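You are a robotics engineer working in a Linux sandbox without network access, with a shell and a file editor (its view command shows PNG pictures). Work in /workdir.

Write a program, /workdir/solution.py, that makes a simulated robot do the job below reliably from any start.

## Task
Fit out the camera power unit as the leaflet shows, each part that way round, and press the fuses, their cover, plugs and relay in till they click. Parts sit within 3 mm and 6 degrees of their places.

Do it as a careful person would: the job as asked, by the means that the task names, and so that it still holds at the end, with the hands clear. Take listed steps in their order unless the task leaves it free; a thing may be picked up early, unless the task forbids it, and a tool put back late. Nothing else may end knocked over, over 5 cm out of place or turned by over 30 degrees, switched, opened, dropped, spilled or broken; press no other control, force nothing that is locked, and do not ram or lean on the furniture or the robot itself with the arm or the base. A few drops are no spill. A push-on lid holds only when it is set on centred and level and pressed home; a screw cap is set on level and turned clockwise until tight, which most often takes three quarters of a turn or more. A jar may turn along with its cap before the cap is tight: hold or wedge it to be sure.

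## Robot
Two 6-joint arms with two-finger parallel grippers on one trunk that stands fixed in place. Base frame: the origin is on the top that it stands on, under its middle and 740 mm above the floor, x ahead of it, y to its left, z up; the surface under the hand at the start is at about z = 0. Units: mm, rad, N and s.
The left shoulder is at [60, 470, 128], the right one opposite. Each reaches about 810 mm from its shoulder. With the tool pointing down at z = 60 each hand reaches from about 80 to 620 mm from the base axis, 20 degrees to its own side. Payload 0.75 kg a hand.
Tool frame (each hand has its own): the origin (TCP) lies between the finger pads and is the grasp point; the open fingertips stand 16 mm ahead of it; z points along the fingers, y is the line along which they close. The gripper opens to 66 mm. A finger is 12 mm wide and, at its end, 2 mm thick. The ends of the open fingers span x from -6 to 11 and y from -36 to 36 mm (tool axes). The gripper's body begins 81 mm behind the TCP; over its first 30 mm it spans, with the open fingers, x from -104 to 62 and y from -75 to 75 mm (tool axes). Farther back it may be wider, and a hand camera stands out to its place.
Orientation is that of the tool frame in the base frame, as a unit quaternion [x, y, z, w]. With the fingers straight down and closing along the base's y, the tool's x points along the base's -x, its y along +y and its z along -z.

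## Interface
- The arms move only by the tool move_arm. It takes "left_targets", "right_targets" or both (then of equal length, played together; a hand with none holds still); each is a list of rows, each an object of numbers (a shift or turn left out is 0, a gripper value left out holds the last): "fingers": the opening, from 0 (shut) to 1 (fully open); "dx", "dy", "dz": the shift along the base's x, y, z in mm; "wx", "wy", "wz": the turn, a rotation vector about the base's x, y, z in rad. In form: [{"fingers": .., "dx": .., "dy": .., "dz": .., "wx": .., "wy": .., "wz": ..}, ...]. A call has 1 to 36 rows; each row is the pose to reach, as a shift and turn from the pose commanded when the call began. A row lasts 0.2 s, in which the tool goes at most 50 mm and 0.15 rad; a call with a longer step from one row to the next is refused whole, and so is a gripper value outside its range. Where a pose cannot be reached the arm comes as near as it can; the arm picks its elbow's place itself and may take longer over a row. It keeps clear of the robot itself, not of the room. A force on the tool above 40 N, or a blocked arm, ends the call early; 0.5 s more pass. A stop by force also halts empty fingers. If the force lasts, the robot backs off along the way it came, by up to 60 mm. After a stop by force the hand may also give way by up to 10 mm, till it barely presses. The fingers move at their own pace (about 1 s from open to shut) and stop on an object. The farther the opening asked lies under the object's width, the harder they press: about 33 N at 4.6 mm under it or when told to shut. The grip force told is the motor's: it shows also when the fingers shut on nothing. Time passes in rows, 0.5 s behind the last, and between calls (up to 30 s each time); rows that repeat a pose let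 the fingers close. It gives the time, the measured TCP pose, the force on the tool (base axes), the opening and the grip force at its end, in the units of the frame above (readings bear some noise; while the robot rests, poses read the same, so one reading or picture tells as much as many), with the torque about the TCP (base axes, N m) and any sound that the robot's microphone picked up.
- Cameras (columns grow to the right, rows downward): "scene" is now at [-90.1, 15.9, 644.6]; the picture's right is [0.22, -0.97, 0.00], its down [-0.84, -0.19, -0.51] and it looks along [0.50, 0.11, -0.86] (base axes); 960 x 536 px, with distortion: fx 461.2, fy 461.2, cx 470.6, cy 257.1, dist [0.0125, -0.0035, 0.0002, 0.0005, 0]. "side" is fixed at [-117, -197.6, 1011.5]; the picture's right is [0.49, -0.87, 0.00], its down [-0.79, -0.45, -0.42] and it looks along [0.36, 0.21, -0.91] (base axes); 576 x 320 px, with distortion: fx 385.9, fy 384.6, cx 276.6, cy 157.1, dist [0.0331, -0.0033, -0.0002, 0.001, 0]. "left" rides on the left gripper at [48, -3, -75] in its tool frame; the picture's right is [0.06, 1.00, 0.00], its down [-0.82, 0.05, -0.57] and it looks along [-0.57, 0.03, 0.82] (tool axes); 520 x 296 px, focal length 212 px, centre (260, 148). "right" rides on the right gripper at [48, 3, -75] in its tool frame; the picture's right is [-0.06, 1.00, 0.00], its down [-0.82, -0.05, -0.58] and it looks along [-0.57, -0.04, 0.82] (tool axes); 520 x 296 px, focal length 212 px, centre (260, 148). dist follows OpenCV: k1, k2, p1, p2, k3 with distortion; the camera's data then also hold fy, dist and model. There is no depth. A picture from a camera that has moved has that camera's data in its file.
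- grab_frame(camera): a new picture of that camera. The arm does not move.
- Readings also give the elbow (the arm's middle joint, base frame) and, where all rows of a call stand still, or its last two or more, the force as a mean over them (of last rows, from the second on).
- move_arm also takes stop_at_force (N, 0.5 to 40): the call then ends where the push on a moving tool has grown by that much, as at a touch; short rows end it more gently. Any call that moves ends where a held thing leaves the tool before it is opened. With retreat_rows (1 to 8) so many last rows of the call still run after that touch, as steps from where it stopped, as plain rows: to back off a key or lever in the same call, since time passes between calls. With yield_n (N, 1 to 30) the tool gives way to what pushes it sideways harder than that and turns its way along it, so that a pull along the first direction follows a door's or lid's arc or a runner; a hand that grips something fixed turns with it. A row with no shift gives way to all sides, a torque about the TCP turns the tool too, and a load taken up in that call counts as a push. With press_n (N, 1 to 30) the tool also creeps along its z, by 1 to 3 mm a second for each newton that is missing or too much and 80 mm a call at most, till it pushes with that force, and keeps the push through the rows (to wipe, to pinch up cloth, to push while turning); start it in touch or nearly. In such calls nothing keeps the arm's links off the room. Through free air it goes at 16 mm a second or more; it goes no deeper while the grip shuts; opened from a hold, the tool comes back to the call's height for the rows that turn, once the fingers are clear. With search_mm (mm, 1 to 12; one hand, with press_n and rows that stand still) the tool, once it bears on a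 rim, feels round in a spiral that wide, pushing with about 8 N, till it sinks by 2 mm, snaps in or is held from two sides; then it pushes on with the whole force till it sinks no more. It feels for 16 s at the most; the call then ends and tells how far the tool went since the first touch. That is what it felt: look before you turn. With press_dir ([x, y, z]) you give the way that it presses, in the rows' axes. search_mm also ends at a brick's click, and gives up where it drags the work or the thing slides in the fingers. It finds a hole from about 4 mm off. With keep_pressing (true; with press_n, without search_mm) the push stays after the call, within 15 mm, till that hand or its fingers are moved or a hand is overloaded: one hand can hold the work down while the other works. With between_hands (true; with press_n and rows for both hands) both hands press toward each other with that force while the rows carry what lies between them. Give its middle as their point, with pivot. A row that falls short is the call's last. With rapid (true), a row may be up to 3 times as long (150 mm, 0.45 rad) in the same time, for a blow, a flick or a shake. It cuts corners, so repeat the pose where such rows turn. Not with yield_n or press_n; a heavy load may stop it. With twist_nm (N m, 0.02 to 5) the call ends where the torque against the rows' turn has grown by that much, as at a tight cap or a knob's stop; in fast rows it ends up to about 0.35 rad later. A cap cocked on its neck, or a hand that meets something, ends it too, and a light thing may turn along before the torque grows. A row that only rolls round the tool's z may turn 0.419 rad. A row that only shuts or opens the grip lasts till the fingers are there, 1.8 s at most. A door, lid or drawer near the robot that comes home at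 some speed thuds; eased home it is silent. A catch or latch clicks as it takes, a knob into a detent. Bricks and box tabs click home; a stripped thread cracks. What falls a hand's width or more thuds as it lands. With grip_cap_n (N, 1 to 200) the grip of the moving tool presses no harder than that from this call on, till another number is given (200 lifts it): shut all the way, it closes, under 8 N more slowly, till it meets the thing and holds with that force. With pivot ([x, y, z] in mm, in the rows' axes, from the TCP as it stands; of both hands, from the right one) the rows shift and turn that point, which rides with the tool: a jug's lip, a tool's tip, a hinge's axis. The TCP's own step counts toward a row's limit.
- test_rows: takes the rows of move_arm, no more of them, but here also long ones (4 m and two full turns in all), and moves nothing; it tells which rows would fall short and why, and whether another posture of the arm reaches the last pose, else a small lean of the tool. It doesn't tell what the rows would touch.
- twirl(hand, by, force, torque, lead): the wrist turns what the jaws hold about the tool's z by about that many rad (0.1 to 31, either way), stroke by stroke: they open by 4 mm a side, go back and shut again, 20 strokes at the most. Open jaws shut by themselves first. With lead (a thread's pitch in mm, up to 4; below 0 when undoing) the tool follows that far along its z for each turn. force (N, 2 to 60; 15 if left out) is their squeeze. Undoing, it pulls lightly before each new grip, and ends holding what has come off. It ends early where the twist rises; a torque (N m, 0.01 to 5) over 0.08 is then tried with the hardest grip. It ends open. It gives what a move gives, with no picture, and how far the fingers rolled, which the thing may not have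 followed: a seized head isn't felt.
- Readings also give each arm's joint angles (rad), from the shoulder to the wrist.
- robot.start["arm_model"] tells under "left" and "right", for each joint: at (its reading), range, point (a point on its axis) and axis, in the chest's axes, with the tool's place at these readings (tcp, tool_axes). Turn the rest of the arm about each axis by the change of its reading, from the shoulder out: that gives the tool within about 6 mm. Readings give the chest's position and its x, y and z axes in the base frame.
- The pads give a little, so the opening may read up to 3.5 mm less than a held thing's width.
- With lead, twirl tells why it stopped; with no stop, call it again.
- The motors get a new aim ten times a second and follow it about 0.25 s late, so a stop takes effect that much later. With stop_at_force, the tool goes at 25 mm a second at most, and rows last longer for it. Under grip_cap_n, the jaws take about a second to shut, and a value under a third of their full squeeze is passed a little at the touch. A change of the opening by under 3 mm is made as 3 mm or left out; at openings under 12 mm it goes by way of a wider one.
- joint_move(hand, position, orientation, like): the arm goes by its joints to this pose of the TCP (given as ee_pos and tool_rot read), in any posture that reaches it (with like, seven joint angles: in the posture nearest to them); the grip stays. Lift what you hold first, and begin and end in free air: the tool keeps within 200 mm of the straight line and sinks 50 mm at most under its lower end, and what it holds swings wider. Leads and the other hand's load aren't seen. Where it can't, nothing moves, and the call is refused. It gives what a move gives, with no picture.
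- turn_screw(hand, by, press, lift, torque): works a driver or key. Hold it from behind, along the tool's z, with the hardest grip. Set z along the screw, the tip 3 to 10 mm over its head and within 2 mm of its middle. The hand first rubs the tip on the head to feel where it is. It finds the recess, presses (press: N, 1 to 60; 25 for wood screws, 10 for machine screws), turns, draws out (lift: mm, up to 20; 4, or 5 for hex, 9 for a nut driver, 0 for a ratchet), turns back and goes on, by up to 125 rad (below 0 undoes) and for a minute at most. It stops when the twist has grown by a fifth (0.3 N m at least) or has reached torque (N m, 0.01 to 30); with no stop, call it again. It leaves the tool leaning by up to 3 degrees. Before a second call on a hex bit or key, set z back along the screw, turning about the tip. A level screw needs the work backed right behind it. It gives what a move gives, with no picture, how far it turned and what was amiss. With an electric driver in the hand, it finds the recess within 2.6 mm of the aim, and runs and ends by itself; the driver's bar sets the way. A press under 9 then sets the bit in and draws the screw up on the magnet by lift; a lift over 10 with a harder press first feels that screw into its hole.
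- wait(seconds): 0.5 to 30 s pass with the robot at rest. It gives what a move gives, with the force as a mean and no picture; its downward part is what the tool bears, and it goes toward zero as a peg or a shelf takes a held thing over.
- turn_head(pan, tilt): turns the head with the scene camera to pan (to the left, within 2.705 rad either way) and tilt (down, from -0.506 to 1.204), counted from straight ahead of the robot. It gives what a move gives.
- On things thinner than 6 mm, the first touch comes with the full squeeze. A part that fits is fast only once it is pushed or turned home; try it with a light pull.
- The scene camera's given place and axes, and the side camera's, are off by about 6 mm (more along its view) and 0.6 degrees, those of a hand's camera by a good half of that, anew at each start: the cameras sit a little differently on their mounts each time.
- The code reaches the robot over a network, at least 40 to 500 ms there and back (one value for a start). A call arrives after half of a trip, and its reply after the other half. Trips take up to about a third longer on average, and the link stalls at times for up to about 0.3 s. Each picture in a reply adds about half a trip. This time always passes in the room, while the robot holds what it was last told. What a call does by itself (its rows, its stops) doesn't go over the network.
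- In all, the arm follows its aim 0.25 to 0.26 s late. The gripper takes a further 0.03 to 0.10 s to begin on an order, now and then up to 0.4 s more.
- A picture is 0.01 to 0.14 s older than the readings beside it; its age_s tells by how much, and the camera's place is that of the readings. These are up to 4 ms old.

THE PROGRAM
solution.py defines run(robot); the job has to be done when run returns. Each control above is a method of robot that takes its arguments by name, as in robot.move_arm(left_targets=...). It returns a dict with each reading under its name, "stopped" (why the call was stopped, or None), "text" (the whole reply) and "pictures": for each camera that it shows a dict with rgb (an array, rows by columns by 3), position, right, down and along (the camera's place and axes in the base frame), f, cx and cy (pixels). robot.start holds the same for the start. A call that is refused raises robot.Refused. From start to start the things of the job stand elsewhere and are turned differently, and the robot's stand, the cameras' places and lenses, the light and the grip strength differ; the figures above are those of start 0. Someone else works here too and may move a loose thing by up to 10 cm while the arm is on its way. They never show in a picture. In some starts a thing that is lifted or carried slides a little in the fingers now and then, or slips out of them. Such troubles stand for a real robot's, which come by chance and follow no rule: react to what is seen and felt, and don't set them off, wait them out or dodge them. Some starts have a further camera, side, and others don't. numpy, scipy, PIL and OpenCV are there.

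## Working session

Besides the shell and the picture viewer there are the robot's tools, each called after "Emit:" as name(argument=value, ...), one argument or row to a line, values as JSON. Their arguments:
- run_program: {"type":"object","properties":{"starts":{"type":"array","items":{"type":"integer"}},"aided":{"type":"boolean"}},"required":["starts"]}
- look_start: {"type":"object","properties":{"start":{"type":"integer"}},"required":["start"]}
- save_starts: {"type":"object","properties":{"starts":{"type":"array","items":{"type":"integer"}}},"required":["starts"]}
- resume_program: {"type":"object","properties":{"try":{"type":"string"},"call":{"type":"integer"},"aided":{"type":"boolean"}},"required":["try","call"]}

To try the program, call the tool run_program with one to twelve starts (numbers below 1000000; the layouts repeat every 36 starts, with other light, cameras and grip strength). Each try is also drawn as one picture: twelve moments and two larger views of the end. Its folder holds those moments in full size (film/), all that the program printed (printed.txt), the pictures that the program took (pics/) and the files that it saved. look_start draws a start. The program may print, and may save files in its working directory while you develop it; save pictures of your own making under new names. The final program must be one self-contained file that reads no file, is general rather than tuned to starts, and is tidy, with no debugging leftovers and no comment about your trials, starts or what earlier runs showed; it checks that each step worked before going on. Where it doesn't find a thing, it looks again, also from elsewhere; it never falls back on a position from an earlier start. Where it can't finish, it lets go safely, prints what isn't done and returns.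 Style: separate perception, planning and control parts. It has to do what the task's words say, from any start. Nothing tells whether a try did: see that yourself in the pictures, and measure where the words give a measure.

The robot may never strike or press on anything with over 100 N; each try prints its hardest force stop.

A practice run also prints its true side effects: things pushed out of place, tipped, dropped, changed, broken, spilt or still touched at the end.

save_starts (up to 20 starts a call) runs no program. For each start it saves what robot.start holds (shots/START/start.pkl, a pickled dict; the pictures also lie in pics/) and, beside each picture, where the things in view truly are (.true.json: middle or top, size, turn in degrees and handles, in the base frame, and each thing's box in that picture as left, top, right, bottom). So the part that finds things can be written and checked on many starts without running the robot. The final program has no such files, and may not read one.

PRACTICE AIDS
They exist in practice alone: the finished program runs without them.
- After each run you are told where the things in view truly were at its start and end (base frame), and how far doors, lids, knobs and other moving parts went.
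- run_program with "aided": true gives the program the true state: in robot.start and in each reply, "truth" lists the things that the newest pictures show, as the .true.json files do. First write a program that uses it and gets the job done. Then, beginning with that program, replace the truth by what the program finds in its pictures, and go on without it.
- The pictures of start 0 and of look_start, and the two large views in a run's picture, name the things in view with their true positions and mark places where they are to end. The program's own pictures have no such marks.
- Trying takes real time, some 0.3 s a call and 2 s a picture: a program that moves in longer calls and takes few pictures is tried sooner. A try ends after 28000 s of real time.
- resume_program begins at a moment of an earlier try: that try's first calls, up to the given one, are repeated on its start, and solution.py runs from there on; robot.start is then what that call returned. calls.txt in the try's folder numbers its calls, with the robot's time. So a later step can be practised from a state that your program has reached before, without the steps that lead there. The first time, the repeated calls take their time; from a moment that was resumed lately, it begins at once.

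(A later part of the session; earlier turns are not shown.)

```bash
cd /workdir && cat src/50_planning.py src/52_grips.py
```

```text
# ======================================================================================
# Planning
# ======================================================================================

FINGER_SECTIONS = np.array([[0.0, -2.6, 9.4, 1.8], [3.4, -2.6, 9.4, 2.0], [36.0, -14.5, 15.3, 17.6],
                            [52.0, -20.0, 22.0, 24.0], [71.0, -27.0, 30.0, 36.0], [97.0, -27.0, 30.0, 42.0]])
TIP_CORNERS = np.array([[-2.6, 0.0, 16.0], [9.4, 0.0, 16.0]])
TIP = TIP_CORNERS.mean(0)


def finger_balls():
    """Balls (x, y, z, radius) that cover a finger, with y counted from its pad."""
    balls = []
    for back in (0, 3, 6, 9.5, 14, 19, 25, 33, 43, 55, 68, 83):
        low, high, thick = (np.interp(back, FINGER_SECTIONS[:, 0], column) for column in FINGER_SECTIONS.T[1:])
        balls += [(x, y, 16 - back, 0.06 * back) for x in np.linspace(low, high, 3) for y in (0, thick)]
    return np.array(balls)


def housing_balls():
    balls = [(0, 0, z, 38) for z in (-135, -165, -200)]
    for low, high in (((-22, -75, -111), (22, 75, -81)), ((-104, -21, -135), (-60, 21, -92)), ((26, -18, -100), (62, 18, -66))):
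        axes = [np.linspace(start, end, int((end - start) / 19) + 2) for start, end in zip(low, high)]
        balls += [(*point, 4) for point in np.stack(np.meshgrid(*axes), -1).reshape(-1, 3)]
    return np.array(balls)


FINGER_BALLS, HOUSING_BALLS = finger_balls(), housing_balls()


def hand_balls(gap):
    fingers = FINGER_BALLS + [0, gap / 2, 0, 0]
    return np.vstack([fingers, fingers * [1, -1, 1, 1], HOUSING_BALLS])


def load_balls(shape, grip):
    """Balls that cover a held part, in the tool's frame."""
    axes = [np.linspace(low, high, int((high - low) / 14) + 2) for low, high in shape.bounds.T]
    points = apply(inverse(grip), np.stack(np.meshgrid(*axes), -1).reshape(-1, 3))
    return np.c_[points, np.ones(len(points))]


def clearances(things, points, radii):
    """How far each ball keeps off the things, up to 30 mm."""
    least = np.full(len(points), 30.0)
    low, high = points.min(0) - 80, points.max(0) + 80
    for thing in things:
        corners = apply(thing.pose, thing.shape.corners)
        if np.all(corners.max(0) > low) and np.all(corners.min(0) < high):
            local, bounds = apply(inverse(thing.pose), points), thing.shape.bounds
            near = np.flatnonzero(np.maximum(bounds[0] - local, local - bounds[1]).max(1) - radii < 30 + thing.doubt)
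            least[near] = np.minimum(least[near], thing.shape.distances(local[near]) - radii[near] - thing.doubt)
    return least


def strain(q):
    """A cost of a posture: it grows toward the joints' limits and a straight wrist or elbow, and is infinite beyond."""
    if q is None or q[4] < 0.25 or q[2] < 0.72 or np.any(abs(q - JOINT_LIMITS.mean(1)) > np.ptp(JOINT_LIMITS, axis=1) / 2 - 0.05):
        return np.inf
    return 3 * max(0, 0.7 - q[4]) + 2 * max(0, 1.0 - q[2]) + 2 * max(0, q[2] - 2.6) + 2 * max(0, abs(q[5]) - 2.7)


def straight_path(kinematics, start, end, speed):
    """The joint readings along a straight move that starts and ends slowly; None where the arm can't follow."""
    step = step_between(start, end)
    rows = int(1.5 * max(np.linalg.norm(step[:3]), 300 * np.linalg.norm(step[3:])) / speed) + 1
    path = [kinematics.true_joints(moved(start, step * share)) for share in eased(rows)]
    if any(q is None for q in path) or (rows > 1 and abs(np.diff(path, axis=0)).max() > 0.6):
        return None
    return path


class Planner:
    """Finds postures and ways for one arm among the things on the table."""

    def __init__(self, kinematics, scene):
        self.kinematics, self.scene = kinematics, scene

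    def clearance(self, path, balls, skip=()):
        """For each posture, how far the arm and these balls on its tool keep off the things, the table and itself."""
        things = self.scene.things(skip)
        points, own = [], []
        for q in path:
            frames = self.kinematics.frames(q)
            shoulder, elbow, wrist = frames[1][:3, 3], frames[2][:3, 3], frames[3][:3, 3]
            hand = apply(self.kinematics.true_pose(q), balls[:, :3])
            bend = apply(frames[1], UPPER_ARM * [0, 0, 1])
            points.append(np.vstack([hand, np.linspace(elbow, wrist, 7), np.linspace(bend, shoulder, 6)[:3]]))
            upper_arm = np.linspace(elbow, shoulder, 8)[2:]
            own.append((np.linalg.norm(hand[:, None] - upper_arm, axis=2).min(1) - balls[:, 3]).min() - 48)
        points, radii = np.vstack(points), np.tile(np.r_[balls[:, 3], 45, np.full(6, 34), 45, 38, 34], len(path))
        least = np.minimum(clearances(things, points, radii), np.where(radii < 0.7, points[:, 2] + 4, points[:, 2] - radii))
        return np.minimum(least.reshape(len(path), -1).min(1), own)

    def posture(self, pose):
        q = self.kinematics.true_joints(pose)
        return q if strain(q) < np.inf else None

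    def room_at(self, poses, gap, skip=()):
        """The least clearance of the hand at these poses; minus infinity where one is out of reach."""
        path = [self.posture(pose) for pose in poses]
        return -np.inf if any(q is None for q in path) else self.clearance(path, hand_balls(gap), skip).min()

    def _swing(self, start, end, speed):
        """From joints to joints, without sinking under the heights at the ends."""
        ends = self.kinematics.true_pose(start), self.kinematics.true_pose(end)
        rows = int(1.5 * max(np.linalg.norm(ends[1][:3, 3] - ends[0][:3, 3]), 300 * abs(end - start).max()) / speed) + 1
        path = []
        for share in eased(rows):
            q = start + (end - start) * share
            pose = self.kinematics.true_pose(q)
            level = self.posture(shift(z=ends[0][2, 3] * (1 - share) + ends[1][2, 3] * share - pose[2, 3]) @ pose)
            path.append(q if level is None or abs(level - q).max() > 0.5 else level)
        return path

    def _ways(self, start, goal, speed):
        ends = self.kinematics.true_pose(start), self.kinematics.true_pose(goal)
        middle = (start + goal) / 2
        vias = [np.r_[middle[0] + aside, shoulder, elbow, 0, 1.5, middle[5]]
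                for aside in (0, -0.35, 0.35) for shoulder, elbow in ((-0.1, 1.7), (-0.2, 1.3), (0.2, 1.1))]
        for via in [None] + vias:
            for height in (0, 50, 70, 90, 115, 150, 200, 260):
                tops = [shift(z=max(0, height - pose[2, 3])) @ pose for pose in ends]
                up = straight_path(self.kinematics, ends[0], tops[0], 0.7 * speed)
                down = straight_path(self.kinematics, tops[1], ends[1], 0.6 * speed)
                over = self.posture(tops[1])
                if up is not None and down is not None and over is not None:
                    stops = [up[-1], over] if via is None else [up[-1], via, over]
                    yield up + [q for pair in zip(stops, stops[1:]) for q in self._swing(*pair, speed)] + down

    def route(self, start, pose, balls, margin, speed, skip=()):
        """The lowest way to a pose that keeps the margin, but for near its ends; None if there is none."""
        goal = self.posture(pose)
        if goal is None:
            return None
        at_ends = self.clearance([start, goal], balls, skip)
        for path in self._ways(start, goal, speed):
            fine = [q for before, after in zip([start] + path, path) for q in ((before + after) / 2, after)]
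            tips = np.array([self.kinematics.true_pose(q)[:3, 3] for q in [start] + fine])
            gone = np.cumsum(np.linalg.norm(np.diff(tips, axis=0), axis=1))
            needed = np.minimum(np.minimum(at_ends[0] + 0.1 * gone, at_ends[1] + 0.1 * (gone[-1] - gone)) - 1.5, margin)
            if all(np.all(self.clearance(fine[first::4], balls, skip) >= needed[first::4]) for first in range(min(4, len(fine)))):
                return path
        return None

    def views(self, point, distance, tilts=(-10, 0, 15), margin=14.0, skip=()):
        """Poses from which the camera sees a point past the fingers, with their joint readings."""
        mount = self.kinematics.mount
        sight = mount[:3, 3] + mount[:3, :3] @ unit(np.array([0, -0.08, 1.0])) * distance
        things, found = self.scene.things(skip), []
        for yaw in np.arange(12) * 30 * DEG:
            for tilt in tilts:
                pose = shift(*point) @ turn(2, yaw) @ turn(1, tilt * DEG) @ DOWN @ shift(*-sight)
                q = self.posture(pose)
                if q is not None and self.clearance([q], hand_balls(FULL_GAP))[0] > margin:
                    ray = np.linspace(point, apply(pose, mount[:3, 3]), 16)[1:]
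                    found.append(View(pose, q, unit(ray[-1] - point), min(0, clearances(things, ray, np.full(15, 8.0)).min())))
        return found


@dataclass
class View:
    pose: np.ndarray
    q: np.ndarray
    toward: np.ndarray
    blocked: float


def best_view(views, q, earlier=()):
    """A view with nothing in the way, near the present posture and from another side than the earlier ones."""
    def cost(view):
        alike = max((view.toward @ toward for toward in earlier), default=0.0)
        return strain(view.q) - 0.3 * view.blocked + 0.4 * abs(view.q - q).max() + 12 * max(0, alike - 0.72)
    return min(views, key=cost, default=None)


def spread_views(views, q, count):
    """So many views that differ most in their joints, in an order that keeps the ways short."""
    if not views:
        return []
    weights = np.array([3.0, 2.5, 2.5, 1.0, 1.3, 0.6])
    chosen = [min(views, key=lambda view: abs(view.q - q).max())]
    while len(chosen) < min(count, len(views)):
        chosen.append(max(views, key=lambda view: min(np.linalg.norm((view.q - other.q) * weights) for other in chosen)
                          - strain(view.q)))
    order = [chosen.pop(0)]
    while chosen:
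        order.append(chosen.pop(int(np.argmin([abs(view.q - order[-1].q).max() for view in chosen]))))
    return order


@dataclass(eq=False)
class Grip:
    """A way to hold a part: the tool's pose in the part's frame, and the width between the pads.

    A steeply leaning grip lets the hand turn the part by a right angle; `up` is the part's axis that can then point up.
    """
    pose: np.ndarray
    width: float
    depth: float
    cost: float
    up: tuple


def upward(pose):
    """The axis of a thing that points up most nearly."""
    axis = int(abs(pose[2, :3]).argmax())
    return tuple(np.eye(3)[axis] * np.sign(pose[2, axis]))


def laid(shape, up):
    """The pose over the origin in which a thing rests with this axis up."""
    return resting(shape, make_pose(rotation=Rotation.align_vectors([[0, 0, 1]], [up])[0].as_matrix()))


def turns_to_stand(kind, up):
    """How often a part that lies this way up must be turned to stand upright."""
    if up[2]:
        return 0 if up[2] > 0 else 2
    return 1 if kind.shape.size[1 if up[0] else 0] < WIDEST else 2


def leaning_tool(tilt, forward, level):
    """The tool over the origin, leaning about y, with the lower corner of its fingertips at this level."""
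    tool = turn(1, tilt * DEG) @ DOWN
    corners = apply(tool, TIP_CORNERS)
    lowest = corners[corners[:, 2].argmin()]
    return shift(forward - (lowest[0] if tilt < -40 else corners[:, 0].mean()), 0, level - lowest[2]) @ tool


def grips_on(kind, up):
    """The ways to hold a part that lies this way up, the cheapest first."""
    low, high = kind.shape.low[0], kind.shape.high[0]
    centre = (low + high) / 2 if kind.small else kind.shape.centre
    grips = []
    for across in (axis for axis in range(3) if not up[axis] and kind.shape.size[axis] < WIDEST):
        width = kind.shape.size[across]
        for closing in (np.eye(3)[across], -np.eye(3)[across]):
            along = np.cross(closing, up)
            length, height = abs(along) @ (high - low), np.abs(up) @ (high - low)
            frame = make_pose(np.where(closing, kind.shape.centre, centre), np.c_[along, closing, up])
            full = min(kind.grip_depth, height - 0.3)
            for share, cost in ((1.0, 0.0), (0.65, 2.0)):
                depth, cost = share * full, cost + (0.0 if across == 1 else 1.0 if across == 0 else 2.0 + 20 / height)
                for tilt in (0, -15, 15, -30, 30, 40):
                    tool = leaning_tool(tilt, -0.5 * depth * np.tan(tilt * DEG), height / 2 - depth)
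                    grips.append(Grip(frame @ tool, width, depth, cost + abs(tilt) / 25, up))
                depth, inset = (depth, 0.2 * full) if kind.small else (share * min(height / 2 + 8, 45), min(length / 2, 45))
                for tilt in (-50, -44) if turns_to_stand(kind, -along) < turns_to_stand(kind, up) else ():
                    tool = leaning_tool(tilt, inset - length / 2, height / 2 - depth)
                    grips.append(Grip(frame @ tool, width, depth, cost + 0.1 * (tilt + 50), tuple(-along)))
    return sorted(grips, key=lambda grip: grip.cost)


def opening_for(planner, part, pose, grip):
    """The widest useful opening with which the hand comes down over the part unhindered, and its clearance."""
    tool = pose @ grip.pose
    best = (-np.inf, 0.0)
    for slack in (7.0, 4.0, 2.5):
        gap = min(grip.width + 2 * slack, FULL_GAP)
        room = planner.room_at([tool, shift(z=grip.depth + 8) @ tool], gap, [part])
        best = max(best, (min(room, 1.5), gap))
        if room > 1.5 or room < -6:
            break
    return best[::-1]


def seats_of(part, chassis):
    return [chassis @ part.seat @ turn(2, 2 * np.pi * way / part.kind.ways_round) for way in range(part.kind.ways_round)]


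def best_seat(planner, part, chassis, held, width):
    """Which way round a part held like this goes into its seat best, and the cost of that.

    A thin part is rocked where the arm gives way across it under the push.
    """
    options = []
    for way, seat in enumerate(seats_of(part, chassis)):
        tool = seat @ held
        poses = [shift(z=height) @ tool for height in (part.kind.entry, part.kind.rim + 20)]
        room = planner.room_at(poses, min(width + 8, FULL_GAP), [part])
        if room > -0.5:
            q = planner.posture(poses[0])
            slopes = planner.kinematics.push_slopes(q, TIP)
            give = abs(seat[:3, 0] @ slopes @ (slopes[2] / STIFFNESS)) / 1000
            options.append((strain(q) + max(0, 1 - room / 2) + 7 * give * part.kind.thin, way))
    return min(options, default=(np.inf, None))[::-1]


def free_spots(things, part, chassis):
    """Places on the table with room round them; the roomy ones near the chassis and between the arms come first."""
    spots = np.mgrid[120:441:20, -220:421:20, 5:6].reshape(3, -1).T.astype(float)
    room = clearances(things, spots, np.full(len(spots), np.linalg.norm(part.shape.size) / 2 + 18))
    costs = np.linalg.norm(spots - (chassis[:3, 3] + [-60, -90, 0]), axis=1) - 6 * room
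    return spots[room > 0][np.argsort(costs[room > 0])] * [1, 1, 0]


def places_at(spot, shape, up):
    flat = laid(shape, up)
    return [shift(*spot) @ turn(2, yaw * DEG) @ flat for yaw in range(0, 360, 30)]


def spare_place(planner, part, origin, held, width):
    """Where to lay a held part down again, the same side up as at its origin."""
    for spot in free_spots(planner.scene.things([part]), part, planner.scene.chassis.pose):
        places = places_at(spot, part.shape, upward(origin))
        for place in sorted(places, key=lambda place: strain(planner.posture(place @ held)))[:3]:
            if planner.room_at([shift(z=4) @ place @ held], min(width + 12, FULL_GAP), [part]) > 3:
                return place
    return origin


@dataclass
class Move:
    """One handling of a part: into its seat, or, where it has a place, onto the table."""
    side: str
    grip: Grip
    gap: float
    cost: float
    place: np.ndarray = None


class Handling:
    """Plans the next move of one part. The left hand fits; either hand may first lay the part down where that is easy."""

    def __init__(self, planners, part, chassis):
        self.planners, self.part, self.chassis = planners, part, chassis
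        self.known_prospects = {}

    def pick(self, side, pose, grip):
        """The move that begins with this grip on the part at this pose, or None."""
        planner = self.planners[side]
        q = planner.posture(pose @ grip.pose)
        gap, room = (0.0, -np.inf) if q is None else opening_for(planner, self.part, pose, grip)
        if room < -2.5:
            return None
        return Move(side, grip, gap, grip.cost + strain(q) + 2 * (1.5 - room) + max(0, 14 + grip.width - gap) / 8)

    def picks(self, side):
        grips = grips_on(self.part.kind, upward(self.part.pose))
        return filter(None, (self.pick(side, self.part.pose, grip) for grip in grips))

    def fits(self, grip, up):
        """Whether a grip leads into the seat; a large part must be seen standing first."""
        return grip.up[2] > 0 and (self.part.kind.small or up[2] > 0)

    def prospects(self, up):
        """The left hand's grips on the part when it lies this way up, each with the cost of what must follow."""
        def afterwards(grip):
            turns = turns_to_stand(self.part.kind, grip.up)
            seat = best_seat(self.planners["left"], self.part, self.chassis, grip.pose, grip.width) if self.fits(grip, up) else None
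            return seat[1] if seat and seat[0] is not None else 8 + 6 * turns + 6 * (grip.up == up)

        if up not in self.known_prospects:
            prospects = [(afterwards(grip), grip) for grip in grips_on(self.part.kind, up)]
            self.known_prospects[up] = sorted(prospects, key=lambda prospect: prospect[0] + prospect[1].cost)
        return self.known_prospects[up]

    def onward(self, pose, most=np.inf, dearest_sequel=np.inf):
        """The left hand's cheapest move from a pose, with all that must follow counted in; None if it costs over `most`."""
        best = None
        for afterwards, grip in self.prospects(upward(pose)):
            if afterwards + grip.cost >= most:
                break
            move = self.pick("left", pose, grip) if afterwards < dearest_sequel else None
            if move is not None and move.cost + afterwards < most:
                best, move.cost = move, move.cost + afterwards
                most = move.cost
        return best

    def fitting_move(self):
        return self.onward(self.part.pose, dearest_sequel=8)

    def staging_move(self, sides, most):
        """A move that lays the part down elsewhere or another way up, and costs less than `most` with all that follows."""
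        part, options, best = self.part, [], None
        for move in (move for side in sides for move in self.picks(side) if move.grip.cost < 8):
            for up in {upward(part.pose), move.grip.up} - ({(0, 0, 1)} if part.kind.thin else set()):
                afterwards, grip = self.prospects(up)[0]
                cost = move.cost + (part.kind.small and up != upward(part.pose))
                options.append((cost + afterwards + grip.cost, cost, move, up))
        options = sorted(options, key=lambda option: option[0])[:8]
        for rank, spot in enumerate(free_spots(self.planners["left"].scene.things([part]), part, self.chassis)):
            for least, cost, move, up in options:
                planner = self.planners[move.side]
                for place in places_at(spot, part.shape, up) if least < most else ():
                    here = cost + strain(planner.posture(place @ move.grip.pose)) + 0.01 * rank
                    onward = self.onward(place, most - here) if here < most else None
                    if onward is not None and opening_for(planner, part, place, move.grip)[1] >= 1.5:
                        best = Move(move.side, move.grip, move.gap, here + onward.cost, place)
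                        most = best.cost
            if not options or most - options[0][0] < 1.0 + 0.05 * rank:
                break
        return best

    def next_move(self, sides):
        """The part's next handling by one of these hands: straight into its seat if that is easy, else by way of the table."""
        direct = self.fitting_move() if "left" in sides else None
        if direct is not None and direct.cost < 2.5:
            return direct
        return self.staging_move(sides, np.inf if direct is None else direct.cost - 1.2) or direct


def pressing_tool(planner, part, seat, q):
    """The tool's pose in the part's frame, and its opening, with both fingertips side by side on the part's top."""
    lengthwise = turn(2, 0.0 if part.shape.size[1] >= part.shape.size[0] else np.pi / 2)
    gap = min(0.45 * part.shape.size[:2].max(), 50.0)

    def cost(tool):
        joints = planner.posture(seat @ tool)
        if joints is None:
            return np.inf
        return strain(joints) + 0.2 * abs(joints - q).max() + max(0, 3 - planner.room_at([seat @ tool], gap, [part]))

    return min((shift(z=part.shape.size[2]) @ lengthwise @ turn(2, yaw) @ DOWN @ shift(*-TIP) for yaw in (0, np.pi)), key=cost), gap
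```

```bash
cd /workdir && cat src/60_control.py; cat dev/devtools.py; cat dev/lib.py dev/p1.py dev/kv.py dev/tr.sh dev/e22.py
```

```text
# ======================================================================================
# Control
# ======================================================================================

class Trouble(Exception):
    """A step that did not work out."""


class Friction:
    """Each joint trails its command: it rests `sag` past it, less `play` in the way that it last moved."""

    DRIFT = np.array([0.0015, 0.006, 0.004, 0.003, 0.003, 0.002])
    NOISE = np.array([0.001, 0.0015, 0.0018, 0.003, 0.0025, 0.003])

    def __init__(self):
        self.state = np.c_[np.zeros(6), [0.003, 0.018, 0.008, 0.004, 0.005, 0.004]]
        self.doubt = np.array([np.diag([size, size / 2]) ** 2 for size in self.DRIFT])

    @property
    def play(self):
        return self.state[:, 1]

    def sag(self, q):
        usual = np.array([0, -0.005, 0.006, 0, 0.001, 0]) + [0, 0.0032, 0, 0.022, 0.005, 0] * Kinematics.weight_torques(q)
        return usual + self.state[:, 0]

    def command(self, q, ways):
        return q - self.sag(q) + ways * self.play

    def forget(self, amount):
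        self.doubt += np.array([np.diag([size, size / 5]) ** 2 for size in self.DRIFT * min(amount + 0.25, 1.5)])

    def learn(self, q, command, ways):
        misses = np.clip(command - self.command(q, ways), -0.03, 0.03)
        for joint in np.flatnonzero(ways):
            slope = np.array([1.0, -ways[joint]])
            gain = self.doubt[joint] @ slope / (slope @ self.doubt[joint] @ slope + self.NOISE[joint] ** 2)
            self.state[joint] -= gain * misses[joint]
            self.doubt[joint] -= np.outer(gain, slope @ self.doubt[joint])
        self.state[:, 1] = np.clip(self.play, 0.001, 0.03)


class Arm:
    """Moves one arm by its true pose, with the joints' friction made up for."""

    def __init__(self, robot, side):
        self.robot, self.side = robot, side
        self.kinematics, self.friction = Kinematics(side), Friction()
        self.sounds = []
        self.note(robot.start)
        self.kinematics.note_camera(self.read_pose, robot.start["pictures"][side]["position"])
        self.aim, self.sure = self.read_pose, False

    def note(self, reply):
        trace_text(reply)  #dev
        self.reply = reply
        self.read_pose = make_pose(reply[f"{self.side}_ee_pos"], Rotation.from_quat(reply[f"{self.side}_tool_rot"]).as_matrix())
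        self.q = self.kinematics.read_joints(self.read_pose)
        self.gap = reply[f"{self.side}_finger_gap"]
        self.force = np.array(reply[f"{self.side}_wrist_force"])
        self.listen(reply)

    def listen(self, reply):
        for line in reply.get("text", "").splitlines():
            if line.startswith("heard"):
                self.sounds += line.replace(",", " ").split()[1:]

    @property
    def pose(self):
        return self.kinematics.true_pose(self.q)

    def look(self, gap=None):
        """A picture from the hand, placed where the camera truly is, with the fingers hidden."""
        reply = self.robot.grab_frame(camera=self.side)
        self.listen(reply)
        picture = Picture.develop(reply["pictures"][self.side])
        self.q = self.kinematics.read_joints(picture.pose @ inverse(self.kinematics.read_mount))
        picture.pose = self.pose @ self.kinematics.mount
        picture.hidden = finger_mask(picture, self.kinematics.mount, gap or self.gap)
        return picture

    def settle(self):
        """Gives the arm an absolute aim in free air, so that the aim is known again."""
        aim = self.kinematics.read_pose(self.friction.command(self.q, 0))
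        try:
            self.note(self.robot.joint_move(hand=self.side, position=aim[:3, 3].tolist(),
                                            orientation=Rotation.from_matrix(aim[:3, :3]).as_quat().tolist()))
        except self.robot.Refused as refusal:
            trace("REFUSED", refusal)  #dev
            return
        self.aim, self.sure = aim, not self.reply["stopped"]

    def send(self, poses, gap=None, **options):
        """Plays aims as rows; False where the arm was stopped or fell short."""
        aims = [self.aim]
        for pose in poses:
            start, step = aims[-1], step_between(aims[-1], pose)
            parts = int(max(np.linalg.norm(step[:3]) / 48, np.linalg.norm(step[3:]) / 0.145)) + 1
            aims += [moved(start, step * (part + 1) / parts) for part in range(parts)]
        aims = aims[1:]
        while aims:
            rows = []
            while aims and len(rows) < 36 and np.linalg.norm((step := step_between(self.aim, aims[0]))[3:]) < 2.8:
                last = aims.pop(0)
                rows.append(dict(zip(("dx", "dy", "dz", "wx", "wy", "wz"), step.round(5).tolist())))
                if gap is not None:
                    rows[-1]["fingers"] = float(np.clip(gap / FULL_GAP, 0, 1))
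            self.note(self.robot.move_arm(**{f"{self.side}_targets": rows}, **options))
            self.aim = last
            if self.reply["stopped"] or "out of reach" in self.reply["text"]:
                self.aim, self.sure = self.read_pose, False
                return False
        return True

    def follow(self, path, gap=None, free=True):
        """Goes through the joint readings, a row each; a move through free air tells more about the friction."""
        anchor, ways, commands = self.q.copy(), np.zeros(6), []
        for q in path:
            moving = abs(q - anchor) > 0.001
            ways[moving], anchor[moving] = np.sign(q - anchor)[moving], q[moving]
            commands.append(self.friction.command(q, ways))
        self.friction.forget(abs(path[-1] - self.q).max())
        done = self.send([self.kinematics.read_pose(command) for command in commands + commands[-1:]], gap)
        if done and free and self.sure:
            self.friction.learn(self.q, commands[-1], ways)
        return done

    def move(self, goal, speed=12.0, **options):
        """A short straight move; speed is per row."""
        path = straight_path(self.kinematics, self.pose, goal, speed)
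        return path is not None and self.follow(path, **options)

    def push(self, pose, force):
        """Bears down with the fingertips, with about this force once the tool has come to the pose."""
        q = self.kinematics.true_joints(pose)
        torques = -force * self.kinematics.push_slopes(q, TIP)[2] / 1000
        aim = self.kinematics.read_pose(self.friction.command(q, np.clip(torques / 0.5, -1, 1)) + torques / STIFFNESS)
        return self.send([moved(self.aim, step_between(self.aim, aim) * share) for share in (0.5, 1, 1, 1)])

    def feel_in(self, force):
        """Feels round in a small spiral, with the held part on a rim, till the part sinks."""
        self.send([self.aim] * 2, press_n=force, search_mm=4, press_dir=[0, 0, -1])
        self.aim, self.sure = self.read_pose, False
        trace("  felt in", self.pose[:3, 3], self.force)  #dev
        self.settle()
        trace("  settled", self.pose[:3, 3], self.force)  #dev

    def set_gap(self, gap):
        return self.send([self.aim], gap)

    def rise(self, height, speed=8.0):
        """Goes straight up, out of touch with anything."""
        goal = shift(z=height) @ self.pose
        for _ in range(3):
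            self.move(goal, speed, free=False)
            if not self.sure:
                self.settle()
            if self.pose[2, 3] > goal[2, 3] - 5:
                break


@dataclass
class Hold:
    """A part in a hand. `grasp` is the tool's pose in the part's frame as it was taken, and `tool` as last seen."""
    arm: Arm
    part: Part
    grip: Grip
    origin: np.ndarray
    grasp: np.ndarray
    tool: np.ndarray
    loose: bool = False

    @property
    def pose(self):
        return self.arm.pose @ inverse(self.tool)

    def firm(self):
        return abs(self.arm.gap + 1.5 - self.grip.width) < 3.5


class Cell:
    """Both arms, moved among what is known of the table. One works while the other waits at its side."""

    def __init__(self, robot, scene):
        self.robot, self.scene = robot, scene
        self.arms = {side: Arm(robot, side) for side in ("left", "right")}
        self.planners = {side: Planner(arm.kinematics, scene) for side, arm in self.arms.items()}
        self.calibrated, self.parked = set(), set()

    def travel(self, side, pose, gap=None, hold=None):
        self.park("right" if side == "left" else "left")
        self.parked.discard(side)
        self._go(self.arms[side], pose, gap, hold)

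    def park(self, side):
        if side not in self.parked:
            self._go(self.arms[side], shift(300, 470 if side == "left" else -470, 250) @ DOWN, FULL_GAP)
            self.parked.add(side)

    def _go(self, arm, pose, gap, hold=None):
        balls, skip, speed = hand_balls(max(arm.gap, gap or 0)), [], 34.0
        if hold is not None:
            balls, skip, speed = np.vstack([balls, load_balls(hold.part.shape, hold.tool)]), [hold.part], 24.0
        if not arm.sure:
            arm.settle()
        for margin in (12.0, 5.0) if arm.side in self.calibrated else (28.0, 14.0):
            path = self.planners[arm.side].route(arm.q, pose, balls, margin, speed, skip)
            if path is not None:
                if not arm.follow(path, gap):
                    raise Trouble("the arm was stopped on its way")
                return
        raise Trouble("the arm has no free way")

    def survey(self, pan=0.1):
        """Takes a picture of the whole table from the head, with both arms out of the way."""
        for side in self.arms:
            self.park(side)
        self.robot.turn_head(pan=pan, tilt=0.98)
        self.scene.update(Picture.develop(self.robot.grab_frame(camera="scene")["pictures"]["scene"]))

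    def view(self, side, point, distance, earlier=(), skip=()):
        """A picture of a point from the hand, if possible from another side than the earlier pictures."""
        views = [view for farther in (0, 35) for view in self.planners[side].views(point, distance + farther, skip=skip)]
        views = views or self.planners[side].views(point, distance + 70, (-25, 0, 25, 45), 8.0, skip)
        view = best_view(views, self.arms[side].q, [unit(picture.pose[:3, 3] - point) for picture in earlier])
        if view is None:
            raise Trouble("the hand's camera can't get a view")
        self.travel(side, view.pose, FULL_GAP)
        return self.arms[side].look()

    def calibrate(self, side):
        """Learns where a hand truly is, from pictures of the chassis; the left hand's findings set the frame."""
        if side in self.calibrated:
            return
        arm, chassis = self.arms[side], self.scene.chassis.pose
        views = [view for target in apply(chassis, [[-40, 60, 15], [-40, -60, 15], [30, 0, 15]]) for distance in (165, 230)
                 for view in self.planners[side].views(target, distance, (-25, 0, 25, 45), 24) if view.blocked > -4]
        shots = []
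        for view in spread_views(views, arm.q, 10):
            self.travel(side, view.pose, FULL_GAP)
            picture = arm.look()
            shots.append((arm.q, picture))
        found = shots and calibrate(arm.kinematics, shots, arm.gap, chassis, self.scene.seated())
        if not shots or found is None or np.linalg.norm((found - chassis)[:3, 3]) > 40:
            arm.kinematics.errors = Kinematics.USUAL_ERRORS
            for q, picture in shots: keep("cal " + side, picture, [("chassis", found)], q=q)  #dev
            raise Trouble("the hand's camera does not find the chassis")
        trace("calibrated", side, step_between(chassis, found))  #dev
        if side == "left":
            self.scene.anchor(found)
        else:
            arm.kinematics.move_foot(chassis @ inverse(found))
        self.calibrated.add(side)


import pickle,time,os,builtins
np.set_printoptions(precision=1,suppress=True,linewidth=220)
_T0=time.time(); _N=[0]; _R=[None]; D=np.array([1,1,1,57,57,57]); STATE=None
def trace(*a):
    with open('trace.txt','a') as f: print('%4d %4d %3d'%(time.time()-_T0,_R[0].n if _R[0] else 0,_N[0]),*[round(float(x),2) if isinstance(x,(float,np.floating)) else x for x in a],file=f)
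def keep(name,picture=None,items=(),**more):
    _N[0]+=1; os.makedirs('keep',exist_ok=True); d=dict(more,truth=_R[0].truth)
    if picture is not None: d.update(colours=picture.colours.astype('f2'),focal=picture.focal,centre=picture.centre,pose=picture.pose,hidden=np.packbits(picture.hidden),items=list(items))
    pickle.dump(d,open('keep/%03d_%s.pkl'%(_N[0],name.replace(' ','_')),'wb')); return _N[0]
def trace_text(reply):
    odd=[l for l in reply.get('text','').splitlines() if not l.startswith(('clock','left_','right_','chest','head pan','stops so far','hardest press','left joints allow','right joints allow','taken'))]
    if odd: trace('TEXT',' | '.join(odd).replace('; the commanded pose is now the measured one','')[:300])
class Counted:
    def __init__(s,robot): s._r=robot; s.n=0; s.start=robot.start if not STATE else dict(robot.start,pictures={h:dict(position=apply(make_pose(robot.start[h+'_ee_pos'],Rotation.from_quat(robot.start[h+'_tool_rot']).as_matrix()),Kinematics(h).read_mount[:3,3])) for h in ('left','right')}); s.Refused=robot.Refused; s.truth=None; s.chassis=[]; _R[0]=s
    def __getattr__(s,name):
        f=getattr(s._r,name)
        def g(*a,**k):
            s.n+=1; r=f(*a,**k)
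            if name=='grab_frame':
                s.truth=r.get('truth'); s.chassis=[t for t in s.truth or [] if t['name']=='power unit chassis'] or s.chassis
            return r
        return g
NAMES={'supply':'supply module','battery':'backup battery','plug':'output plug','relay':'blue relay'}
def truth_note(job,part):
    T=_R[0].truth
    if not T: return ''
    ch=[t for t in T if t['name']=='power unit chassis']; ts=[t for t in T if t['name']==NAMES.get(part.kind.name,part.kind.name)]
    if not ts or not ch: return ''
    C=shift(*ch[0]['centre'][:2])@turn(2,ch[0]['yaw']*DEG+np.pi/2); want=apply(C@part.seat,part.shape.centre)
    t=min(ts,key=lambda t:np.linalg.norm(np.array(t['centre'])-want)); return 'TRUE %s y%d t%d'%((np.array(t['centre'])-want).round(1),t['yaw'],t.get('tilt',0))
def _pack(t): return ({id(STAND):'stand',id(LEAFLET):'leaflet'}.get(id(t.shape)) or [(l,h,(60,60,60)) for l,h in zip(t.shape.low,t.shape.high)],t.pose,t.doubt)
def _unpack(b,T,u): return Thing(STAND if b=='stand' else LEAFLET if b=='leaflet' else Shape(b,50),T,u)
def checkpoint(name,job):
    c,s=job.cell,job.scene; n=_R[0].n; os.makedirs('keep',exist_ok=True)
    d=dict(n=n,N=_N[0],arms={h:dict(errors=a.kinematics.errors,mount=a.kinematics.mount,rm=a.kinematics.read_mount,fs=a.friction.state.copy(),fd=a.friction.doubt.copy(),aim=a.aim,sure=a.sure,sounds=list(a.sounds)) for h,a in c.arms.items()},
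           cal=set(c.calibrated),parked=set(c.parked),chassis=s.chassis.pose,step=s.camera_step,tones=None if s.first_tones is None else s.first_tones.astype('f2'),
           parts=[(p.pose,p.doubt,p.seat,p.seated,p.done,p.last_seen,p.clicked,p.tumbled) for p in s.parts],scenery=[_pack(t) for t in s.scenery],clutter=[_pack(t) for t in s.clutter])
    h=job.hold; d['hold']=h and (h.arm.side,s.parts.index(h.part),(h.grip.pose,h.grip.width,h.grip.depth,h.grip.cost,h.grip.up),h.origin,h.grasp,h.tool)
    pickle.dump(d,open('keep/state_%d.pkl'%n,'wb')); trace('CHECKPOINT',n,name)
def restore(job,path):
    d=pickle.load(open(path,'rb')); c,s=job.cell,job.scene; s.chassis.pose=d['chassis']; c.calibrated,c.parked=d['cal'],d['parked']; s.camera_step=d['step']
    s.first_tones=None if d['tones'] is None else d['tones'].astype('f4')
    for h,x in d['arms'].items():
        a=c.arms[h]; a.kinematics.errors,a.kinematics.mount,a.friction.state,a.friction.doubt,a.aim,a.sure,a.sounds=x['errors'],x['mount'],x['fs'],x['fd'],x['aim'],x['sure'],x['sounds']; a.kinematics.read_mount=x.get('rm',a.kinematics.read_mount)
    for p,x in zip(s.parts,d['parts']): p.pose,p.doubt,p.seat,p.seated,p.done,p.last_seen,p.clicked,p.tumbled=(*x,False)[:8]
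    s.scenery=[_unpack(*x) for x in d['scenery']]; s.clutter=[_unpack(*x) for x in d['clutter']]
    h=d.get('hold'); job.hold=h and Hold(c.arms[h[0]],s.parts[h[1]],Grip(*h[2]),*h[3:])
    return d
def resumed(job):
    if STATE: d=restore(job,STATE); _R[0].n=d['n']; _N[0]=d['N']
    return job

def judge(robot):
    robot.turn_head(pan=0.1,tilt=0.98); T=robot.grab_frame(camera='scene').get('truth')
    if not T: return
    pickle.dump(T,open('keep/end.pkl','wb'))
    if not robot.chassis: return
    ch=robot.chassis[0]; C=shift(*ch['centre'][:2])@turn(2,ch['yaw']*DEG+np.pi/2); bad=[]
    for p in parts_in_order():
        want=apply(C@p.seat,p.shape.centre); ts=[t for t in T if t['name']==NAMES.get(p.kind.name,p.kind.name)]
        if not ts: bad.append(p.kind.name+' unseen'); continue
        t=min(ts,key=lambda t:np.linalg.norm(np.array(t['centre'])-want)); off=np.array(t['centre'])-want
        yaw=t['yaw']-ch['yaw']; span=360/p.kind.ways_round; yaw=(yaw+span/2)%span-span/2
        if np.linalg.norm(off[:2])>2.5 or abs(off[2])>1.6 or t.get('tilt',0)>4 or abs(yaw)>4: bad.append('%s %s y%d t%d'%(p.kind.name,off.round(0),yaw,t.get('tilt',0)))
    trace('VERDICT','GOOD' if not bad else 'BAD %d: '%len(bad)+'; '.join(bad[:3]))
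import glob,pickle,sys,os,time,json
sys.path.insert(0,'/workdir/dev'); sys.path.insert(0,'/workdir')
from mont import mont
import numpy as np; VERBOSE=[True]; D=np.array([1,1,1,57,57,57])
def trace(*a):
    if VERBOSE[0]: print(*a)
def keep(*a,**k): pass
for _f in sorted(glob.glob('/workdir/src/[1-8]*.py')): exec(compile(open(_f).read(),_f,'exec'))
np.set_printoptions(precision=2,suppress=True,linewidth=200)
def rgb(p): return np.clip(p.colours@np.linalg.inv(OPPONENT).T,0,255).astype('u1')[:,:,::-1]
def draw(p,items,s=2,mask=False,im=None):
    im=cv2.resize(rgb(p) if im is None else im,None,fx=s,fy=s,interpolation=cv2.INTER_CUBIC)
    if mask:
        c=cv2.findContours(cv2.resize(p.hidden.astype('u1'),None,fx=s,fy=s),cv2.RETR_LIST,cv2.CHAIN_APPROX_SIMPLE)[0]; cv2.drawContours(im,c,-1,(0,255,255),1)
    for sh,T in items:
        e=edges_as_seen(p,sh,T); uv=p.project(apply(T,e.points))[0]
        for a,b in zip(uv-e.tangents*.6,uv+e.tangents*.6): cv2.line(im,tuple(np.int32(((a+.5)*s-.5)*16)),tuple(np.int32(((b+.5)*s-.5)*16)),(255,0,255),1,cv2.LINE_AA,4)
    return im
def trace_text(r): pass
def shapes():
    d={p.kind.name:p.shape for p in parts_in_order()}; d.update(chassis=CHASSIS,stand=STAND); return d
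def load(f):
    d=pickle.load(open(f,'rb')); c=d['colours'].astype('f4')
    d['p']=Picture(c,d['focal'],d['centre'],d['pose'],np.unpackbits(d['hidden'])[:c.shape[0]*c.shape[1]].reshape(c.shape[:2])>0); return d
def zoomed(p,point,span,items=(),half=150,gain=1.0):
    px,depth=p.project(point); z=2*half/(span*p.focal/depth)
    v=Picture(p.colours,p.focal,p.centre,p.pose).crop(px,half,z); v.colours=v.colours*gain; a=rgb(v).copy()
    for sh,T in items:
        e=edges_as_seen(p,sh,T)
        for u in v.project(apply(T,e.points))[0]: cv2.circle(a,tuple(np.int32(np.clip(u,-99,999)*16)),14,(255,0,255),-1,cv2.LINE_AA,4)
    return a[::-1,::-1].copy()
def rectify(p,T,xr,yr,h,s=6,axes=(0,1,2),step=10):
    X,Y=np.meshgrid(np.arange(xr[0],xr[1],1/s),np.arange(yr[1],yr[0],-1/s)); P=np.zeros(X.shape+(3,)); P[...,axes[0]]=X; P[...,axes[1]]=Y; P[...,axes[2]]=h
    a=rgb(Picture(p.sample(p.project(apply(T,P))[0]),1,0,None)).copy()
    if step:
        for x in range(int(np.ceil(xr[0]/step))*step,int(xr[1]),step): cv2.line(a,(int((x-xr[0])*s),0),(int((x-xr[0])*s),8),(255,0,255),1); cv2.putText(a,str(x),(int((x-xr[0])*s)-8,a.shape[0]-3),0,.35,(255,0,255))
        for y in range(int(np.ceil(yr[0]/step))*step,int(yr[1]),step): cv2.line(a,(0,int((yr[1]-y)*s)),(8,int((yr[1]-y)*s)),(255,0,255),1); cv2.putText(a,str(y),(10,int((yr[1]-y)*s)+4),0,.35,(255,0,255))
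    return a
from lib import *
exec(open('/workdir/dev/devtools.py').read().split('def _pack')[1].join(['def _pack','']).split('def resumed')[0])
class FakeRobot:
    Refused=RuntimeError
    def __init__(s,n=0): s.start=pickle.load(open('/workdir/shots/%d/start.pkl'%n,'rb'))
def job_at(path):
    j=Job(FakeRobot()); restore(j,path); return j
if __name__=='__main__':
    print(sorted(glob.glob('runs/023_start5/keep/state*')))
    j=job_at('runs/023_start5/keep/state_123.pkl' if len(sys.argv)<2 else sys.argv[1]); part=j.scene.parts[2]
    d=load(sorted(glob.glob('runs/023_start5/keep/*look_purple*'))[3]); part.pose=d['items'][0][1]
    st=j.scene.stand()[0]; print('stand',st.pose[:3,3],heading(st.pose[:3,0])*57,st.doubt,'part in stand',(inverse(st.pose)@part.pose).round(2))
    for t in j.scene.things([part]): 
        dd=t.shape.distances(apply(inverse(t.pose),[part.centre]))[0]
        if dd<40: print('near',t.shape.size,t.centre,t.doubt,dd)
    for side in ('left','right'):
        pl=j.cell.planners[side]
        for g in grips_on(part.kind,part.pose):
            if pl.posture(part.pose@g.pose) is not None: 
                r=opening_for(pl,part,part.pose,g)
                if r[1]>-4.5: print(side,g.width,round(g.depth,1),round(g.cost,2),g.fitting,np.round(r,1))
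    cv2.imwrite('view/a.png',zoomed(d['p'],part.centre,110,[(STAND,st.pose),(part.shape,part.pose)],300))
"""kv.py run-dir span(0=whole) cols overlay numbers..."""
from lib import *
S=shapes(); run=sys.argv[1]; span=float(sys.argv[2]); ims=[]; lab=[]
for n in sys.argv[5:]:
    for f in sorted(glob.glob(f'{run}/keep/{int(n):03d}_*' if n.isdigit() else f'{run}/keep/*{n}*')):
        d=load(f); it=[(S[k],T) for k,T in d['items'] if T is not None]; ov=it if sys.argv[4]=='1' else []
        if span: ims.append(zoomed(d['p'],apply(it[0][1],it[0][0].centre),span,ov,120))
        else: ims.append(draw(d['p'],ov,1.5 if int(sys.argv[3])<3 else 1)[::-1,::-1].copy())
        lab.append(os.path.basename(f)[:-4])
mont(ims,int(sys.argv[3]),1,False,labels=lab)
#!/bin/bash
# tr.sh dir [from-line] [lines] [width]
tail -n +${2:-1} $1/trace.txt | head -n ${3:-1000} | sed 's/np.float64//g; s/  */ /g; s/\[ /[/g; s/ \]/]/g; s/-0\.\([] ]\)/0\1/g; s/\([0-9]\)\.\([] ]\)/\1\2/g' | cut -c1-${4:-190}
import os
_S=os.getcwd().split('_start')[-1]
STATE='/workdir/runs/024_start%s/keep/state_%d.pkl'%(_S,{'3':128,'2':165,'7':173}[_S])
def run(robot):
    robot=Counted(robot); job=resumed(Job(robot)); part=job.hold.part
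    job.cell.travel=lambda *a,**k: None
    def out():
        job.left.rise(14,4); part.clicked=False; job.left.sounds.clear(); job.left.move(shift(*np.random.uniform(-3,3,2),10)@job.left.pose,4)
    job.let_go=out
    for k in range(5): job.insert()
```

```bash
cd /workdir && dev/tr.sh runs/029_start15 1 90 170 | tail -n 50; ls runs/029_start15/keep | tail -20
```

```text
 277 79 18 down -0.7 [0 0.7 -1.4 -0.1 -0.1 0] [-2.8 0.4 5.9]
 278 80 18 shut 42.7 [-0.2 1 -2.3 -0.1 0.1 0]
 280 82 18 held 42.7 [-1.3 0.1 -0.2 -0.2 0.1 -0.1] ev 0.66
 294 84 19 CHECKPOINT 84 insert battery
 294 85 19 held 42.7 [0 0.1 0.1 -0.1 0 0] ev 0.67
 294 85 20 chassis 0.87 33 [0.9 1.3 3.2 0.2 -0.2 0.2]
 294 85 20 off seat [-1.8 -2.1 21.5 -0.1 0.1 -0.5] [3.1 -2.4 1.8] TRUE [-0.1 0 24.9] y-90 t1
 296 87 20 held 42.7 [-0.1 0.1 0.1 -0.1 0 0] ev 0.66
 296 87 21 chassis 0.94 30 [-0.3 0.3 -0.2 0.2 0 0.1]
 296 87 21 off seat [1.4 0.9 16.2 -0.1 -0.3 0.2] [2.4 -3.2 2.3] TRUE [2.9 3 19.9] y-89 t1
 301 91 21 lined up 10.5 [-0.9 0.1 11.2 0 0.1 -0.1]
 307 96 21 lowered -2.0 [-0.7 -1.1 -2.5 -0.3 0 -0.1] [2.4 -7.7 0.4]
 308 97 21 held 42.7 [0.1 0.1 -0.1 -0.1 0.4 0.1] ev 0.65
 308 97 22 chassis 0.85 29 [-1.1 -0.7 -1.9 0.1 0.2 -0.2]
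 308 97 22 off seat [0.2 -0.6 -0.3 0 -0.2 -0.1] [2.4 -7.7 0.4] TRUE [-0.1 1 0.9] y-90 t1
 317 102 22 chassis 1.0 10 [0.2 -0.6 -0.8 -0.4 0.2 -0.1]
 317 102 22 TROUBLE the chassis is not where it was
 324 105 23 chassis from the head 0.91 196 [-0.2 -0.4 0 0 0 0.1]
 328 105 23 spotted fuse 90 (383 415) plug 96 (402 -75) plug 95 (476 28) plug 92 (123 -127) rela 91 (189 -257) plug 90 (178 -45) purp 86 (494 -23) oran 84 (374 -188) red 
 328 105 23 CHECKPOINT 105 fit battery
 334 107 23 chassis 1.0 11 [0.7 -0.3 -0.2 -0.4 0.1 -0.2]
 334 107 23 TROUBLE the chassis is not where it was
 340 110 24 chassis from the head 0.91 196 [0 0 0 0 0 0]
 347 110 24 spotted fuse 90 (384 415) plug 95 (402 -75) plug 94 (475 27) rela 92 (189 -257) plug 92 (123 -127) plug 90 (178 -45) oran 85 (374 -188) purp 84 (494 -23) red 
 347 110 24 CHECKPOINT 110 fit battery
 352 112 24 chassis 1.0 10 [0.4 -0.2 -0.8 -0.4 0.1 -0.2]
 352 112 24 TROUBLE the chassis is not where it was
 358 115 25 chassis from the head 0.9 195 [0 0 0 0 0 0]
 363 115 25 spotted fuse 89 (382 414) plug 95 (402 -75) plug 94 (475 27) rela 92 (188 -258) plug 92 (123 -127) plug 91 (178 -45) purp 85 (494 -23) oran 84 (374 -188) red 
 363 115 25 CHECKPOINT 115 fit battery
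 369 117 25 chassis 1.0 8 [0.6 -0.2 -0.7 -0.4 0.1 -0.2]
 369 117 25 TROUBLE the chassis is not where it was
 376 120 26 chassis from the head 0.91 196 [0 -0.1 0 0 0 0]
 379 120 26 spotted fuse 90 (381 416) plug 95 (402 -75) plug 94 (477 28) plug 92 (123 -127) rela 91 (189 -257) plug 90 (178 -45) purp 85 (494 -23) oran 84 (374 -188) red 
 379 120 26 CHECKPOINT 120 fit battery
 385 122 26 chassis 1.0 9 [0.2 -0.2 -0.7 -0.4 0.2 -0.2]
 385 122 26 TROUBLE the chassis is not where it was
 392 125 27 chassis from the head 0.9 195 [0 0.1 0 0 0 0]
 397 125 27 spotted fuse 90 (382 416) plug 95 (402 -75) plug 94 (475 27) rela 92 (188 -258) plug 92 (123 -127) plug 91 (178 -45) purp 85 (494 -23) oran 85 (374 -188) red 
 397 125 27 CHECKPOINT 125 fit battery
 416 127 27 chassis 1.0 10 [0.5 -0.3 -0.5 -0.4 0.2 -0.2]
 416 127 27 TROUBLE the chassis is not where it was
 427 130 28 chassis from the head 0.91 196 [0 0 0 0 0 0]
 429 130 28 spotted fuse 90 (383 416) plug 95 (402 -75) plug 94 (475 27) plug 92 (123 -127) rela 92 (188 -258) plug 90 (178 -45) oran 85 (374 -188) purp 85 (494 -23) red 
 429 130 28 CHECKPOINT 130 fit battery
 434 132 28 chassis 1.0 7 [0.3 -0.1 -0.5 -0.4 0.1 -0.2]
 434 132 28 TROUBLE the chassis is not where it was
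 440 135 29 chassis from the head 0.91 197 [0 0 0 0 0 0]
 442 135 29 spotted fuse 90 (382 414) plug 95 (402 -75) plug 93 (475 27) plug 92 (123 -127) rela 92 (188 -258) plug 90 (178 -45) purp 85 (494 -23) oran 83 (374 -188) red 
 442 135 29 CHECKPOINT 135 fit battery
023_survey.pkl
024_survey.pkl
025_survey.pkl
026_survey.pkl
027_survey.pkl
028_survey.pkl
029_survey.pkl
end.pkl
state_0.pkl
state_105.pkl
state_110.pkl
state_115.pkl
state_120.pkl
state_125.pkl
state_130.pkl
state_135.pkl
state_35.pkl
state_51.pkl
state_66.pkl
state_84.pkl
```

```bash
cd /workdir && dev/tr.sh runs/029_start13 1 40 200; ls runs/029_start13/keep | head -30
```

```text
 0 0 0 CHECKPOINT 0 fit supply
 16 6 1 spotted batt 86 (260 299) fuse 85 (403 376) supp 68 (35 310) rela 93 (362 273) plug 93 (430 4) red 92 (208 -136) purp 91 (147 -240) plug 90 (146 10) plug 84 (369 -63) plug 83 (68 -75) oran 80 
 65 27 1 calibration 42 [1.5 0.7 0.4 1 0.8 0.8 0.7 1.2 1.3 1]
 65 27 1 calibrated left [4.9 -0.4 0 0 0 0]
 66 27 2 chassis from the head 0.93 318 [0 0 0 0 0 0]
 88 27 2 spotted fuse 85 (408 376) batt 85 (266 298) supp 65 (40 399) rela 93 (368 273) plug 93 (435 3) red 91 (211 -137) purp 91 (150 -239) plug 90 (150 10) plug 84 (374 -64) plug 83 (72 -74) oran 80
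 132 30 2 TROUBLE the arm has no free way
 143 30 2 TROUBLE the arm has no free way
 154 30 2 TROUBLE the arm has no free way
 169 30 2 TROUBLE the arm has no free way
 189 30 2 TROUBLE the arm has no free way
 210 30 2 TROUBLE the arm has no free way
 221 30 2 TROUBLE the arm has no free way
 234 30 2 TROUBLE the arm has no free way
 243 30 2 TROUBLE the arm has no free way
 251 30 2 TROUBLE the arm has no free way
 259 30 2 TROUBLE the arm has no free way
 267 30 2 TROUBLE the arm has no free way
 271 30 2 TROUBLE the arm has no free way
 277 30 2 TROUBLE the arm has no free way
 284 30 2 TROUBLE the arm has no free way
 296 30 2 TROUBLE the arm has no free way
 315 32 2 VERDICT BAD 12: supply [-324 150 -6] y4 t0; battery [-97 263 -6] y72 t0; purple fuse [-137 -428 -19] y60 t90
001_survey.pkl
002_survey.pkl
end.pkl
state_0.pkl
```

```bash
cd /workdir && cat dev/sv.py; cd dev && python3 kv.py ../runs/029_start13 0 1 0 2; ls view ../view 2>/dev/null | head; cat mont.py
```

```text
"""sv.py run/keep/NNN... : redo a survey offline and draw it"""
from p1 import *
def show(run,n=None):
    f=sorted(glob.glob(run+'/keep/*survey*'))[n if n is not None else 1]; p=load(f)['p']; sc=Scene(); sc.update(p); ov=Overview(p.without(sc.fixtures))
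    im=rgb(Picture(p.sample(ov.pixels),1,0,None)).copy(); im[~ov.seen]//=2
    for t in sc.things():
        for l,h in (zip(t.shape.low,t.shape.high) if t in sc.clutter or len(t.shape.low)<7 else [t.shape.bounds]):
            c=apply(t.pose,corners_of(np.array([l,h]))); cv2.polylines(im,[cv2.convexHull(((c[:,:2]-GROUND[0,0,:2])/CELL)[:,::-1].round().astype('i4'))],True,((0,255,255) if h[2]>100 else (0,0,255)) if t in sc.clutter else (255,0,0))
    return im[::-1,::-1].copy()
if __name__=='__main__':
    ims=[show('runs/'+a.split(':')[0],int(a.split(':')[1]) if ':' in a else None) for a in sys.argv[1:]]
    mont(ims,2,1,False,labels=sys.argv[1:])
../view:
a.png
b.png
b1.png
b2.png
b3.png
b4.png
m0.png
m12.png
m18.png
import cv2,numpy as np,sys
def mont(files,cols=2,scale=1.8,flip=True,out='/workdir/view/a.png',crop=None,labels=None):
    ims=[]
    for i,f in enumerate(files):
        im=cv2.imread(f) if isinstance(f,str) else f
        if flip and im.shape[1]==520: im=im[::-1,::-1]
        if crop: im=im[crop[1]:crop[3],crop[0]:crop[2]]
        im=cv2.resize(im,None,fx=scale,fy=scale,interpolation=cv2.INTER_CUBIC)
        t=labels[i] if labels else (f.split('/')[-1][:-4] if isinstance(f,str) else '')
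        cv2.putText(im,t,(5,16),0,.5,(0,255,255),1,cv2.LINE_AA); ims.append(im)
    H=max(i.shape[0] for i in ims); W=max(i.shape[1] for i in ims)
    ims=[np.pad(i,((0,H-i.shape[0]),(0,W-i.shape[1]),(0,0))) for i in ims]
    while len(ims)%cols: ims.append(np.zeros_like(ims[0]))
    cv2.imwrite(out,np.vstack([np.hstack(ims[i:i+cols]) for i in range(0,len(ims),cols)]))
if __name__=='__main__':
    import argparse
    a=argparse.ArgumentParser(); a.add_argument('f',nargs='+'); a.add_argument('-c',type=int,default=2); a.add_argument('-s',type=float,default=1.8); a.add_argument('-n',action='store_true'); a.add_argument('-o',default='/workdir/view/a.png'); a.add_argument('-r',type=int,nargs=4)
    a=a.parse_args(); mont(a.f,a.c,a.s,not a.n,a.o,a.r)
```

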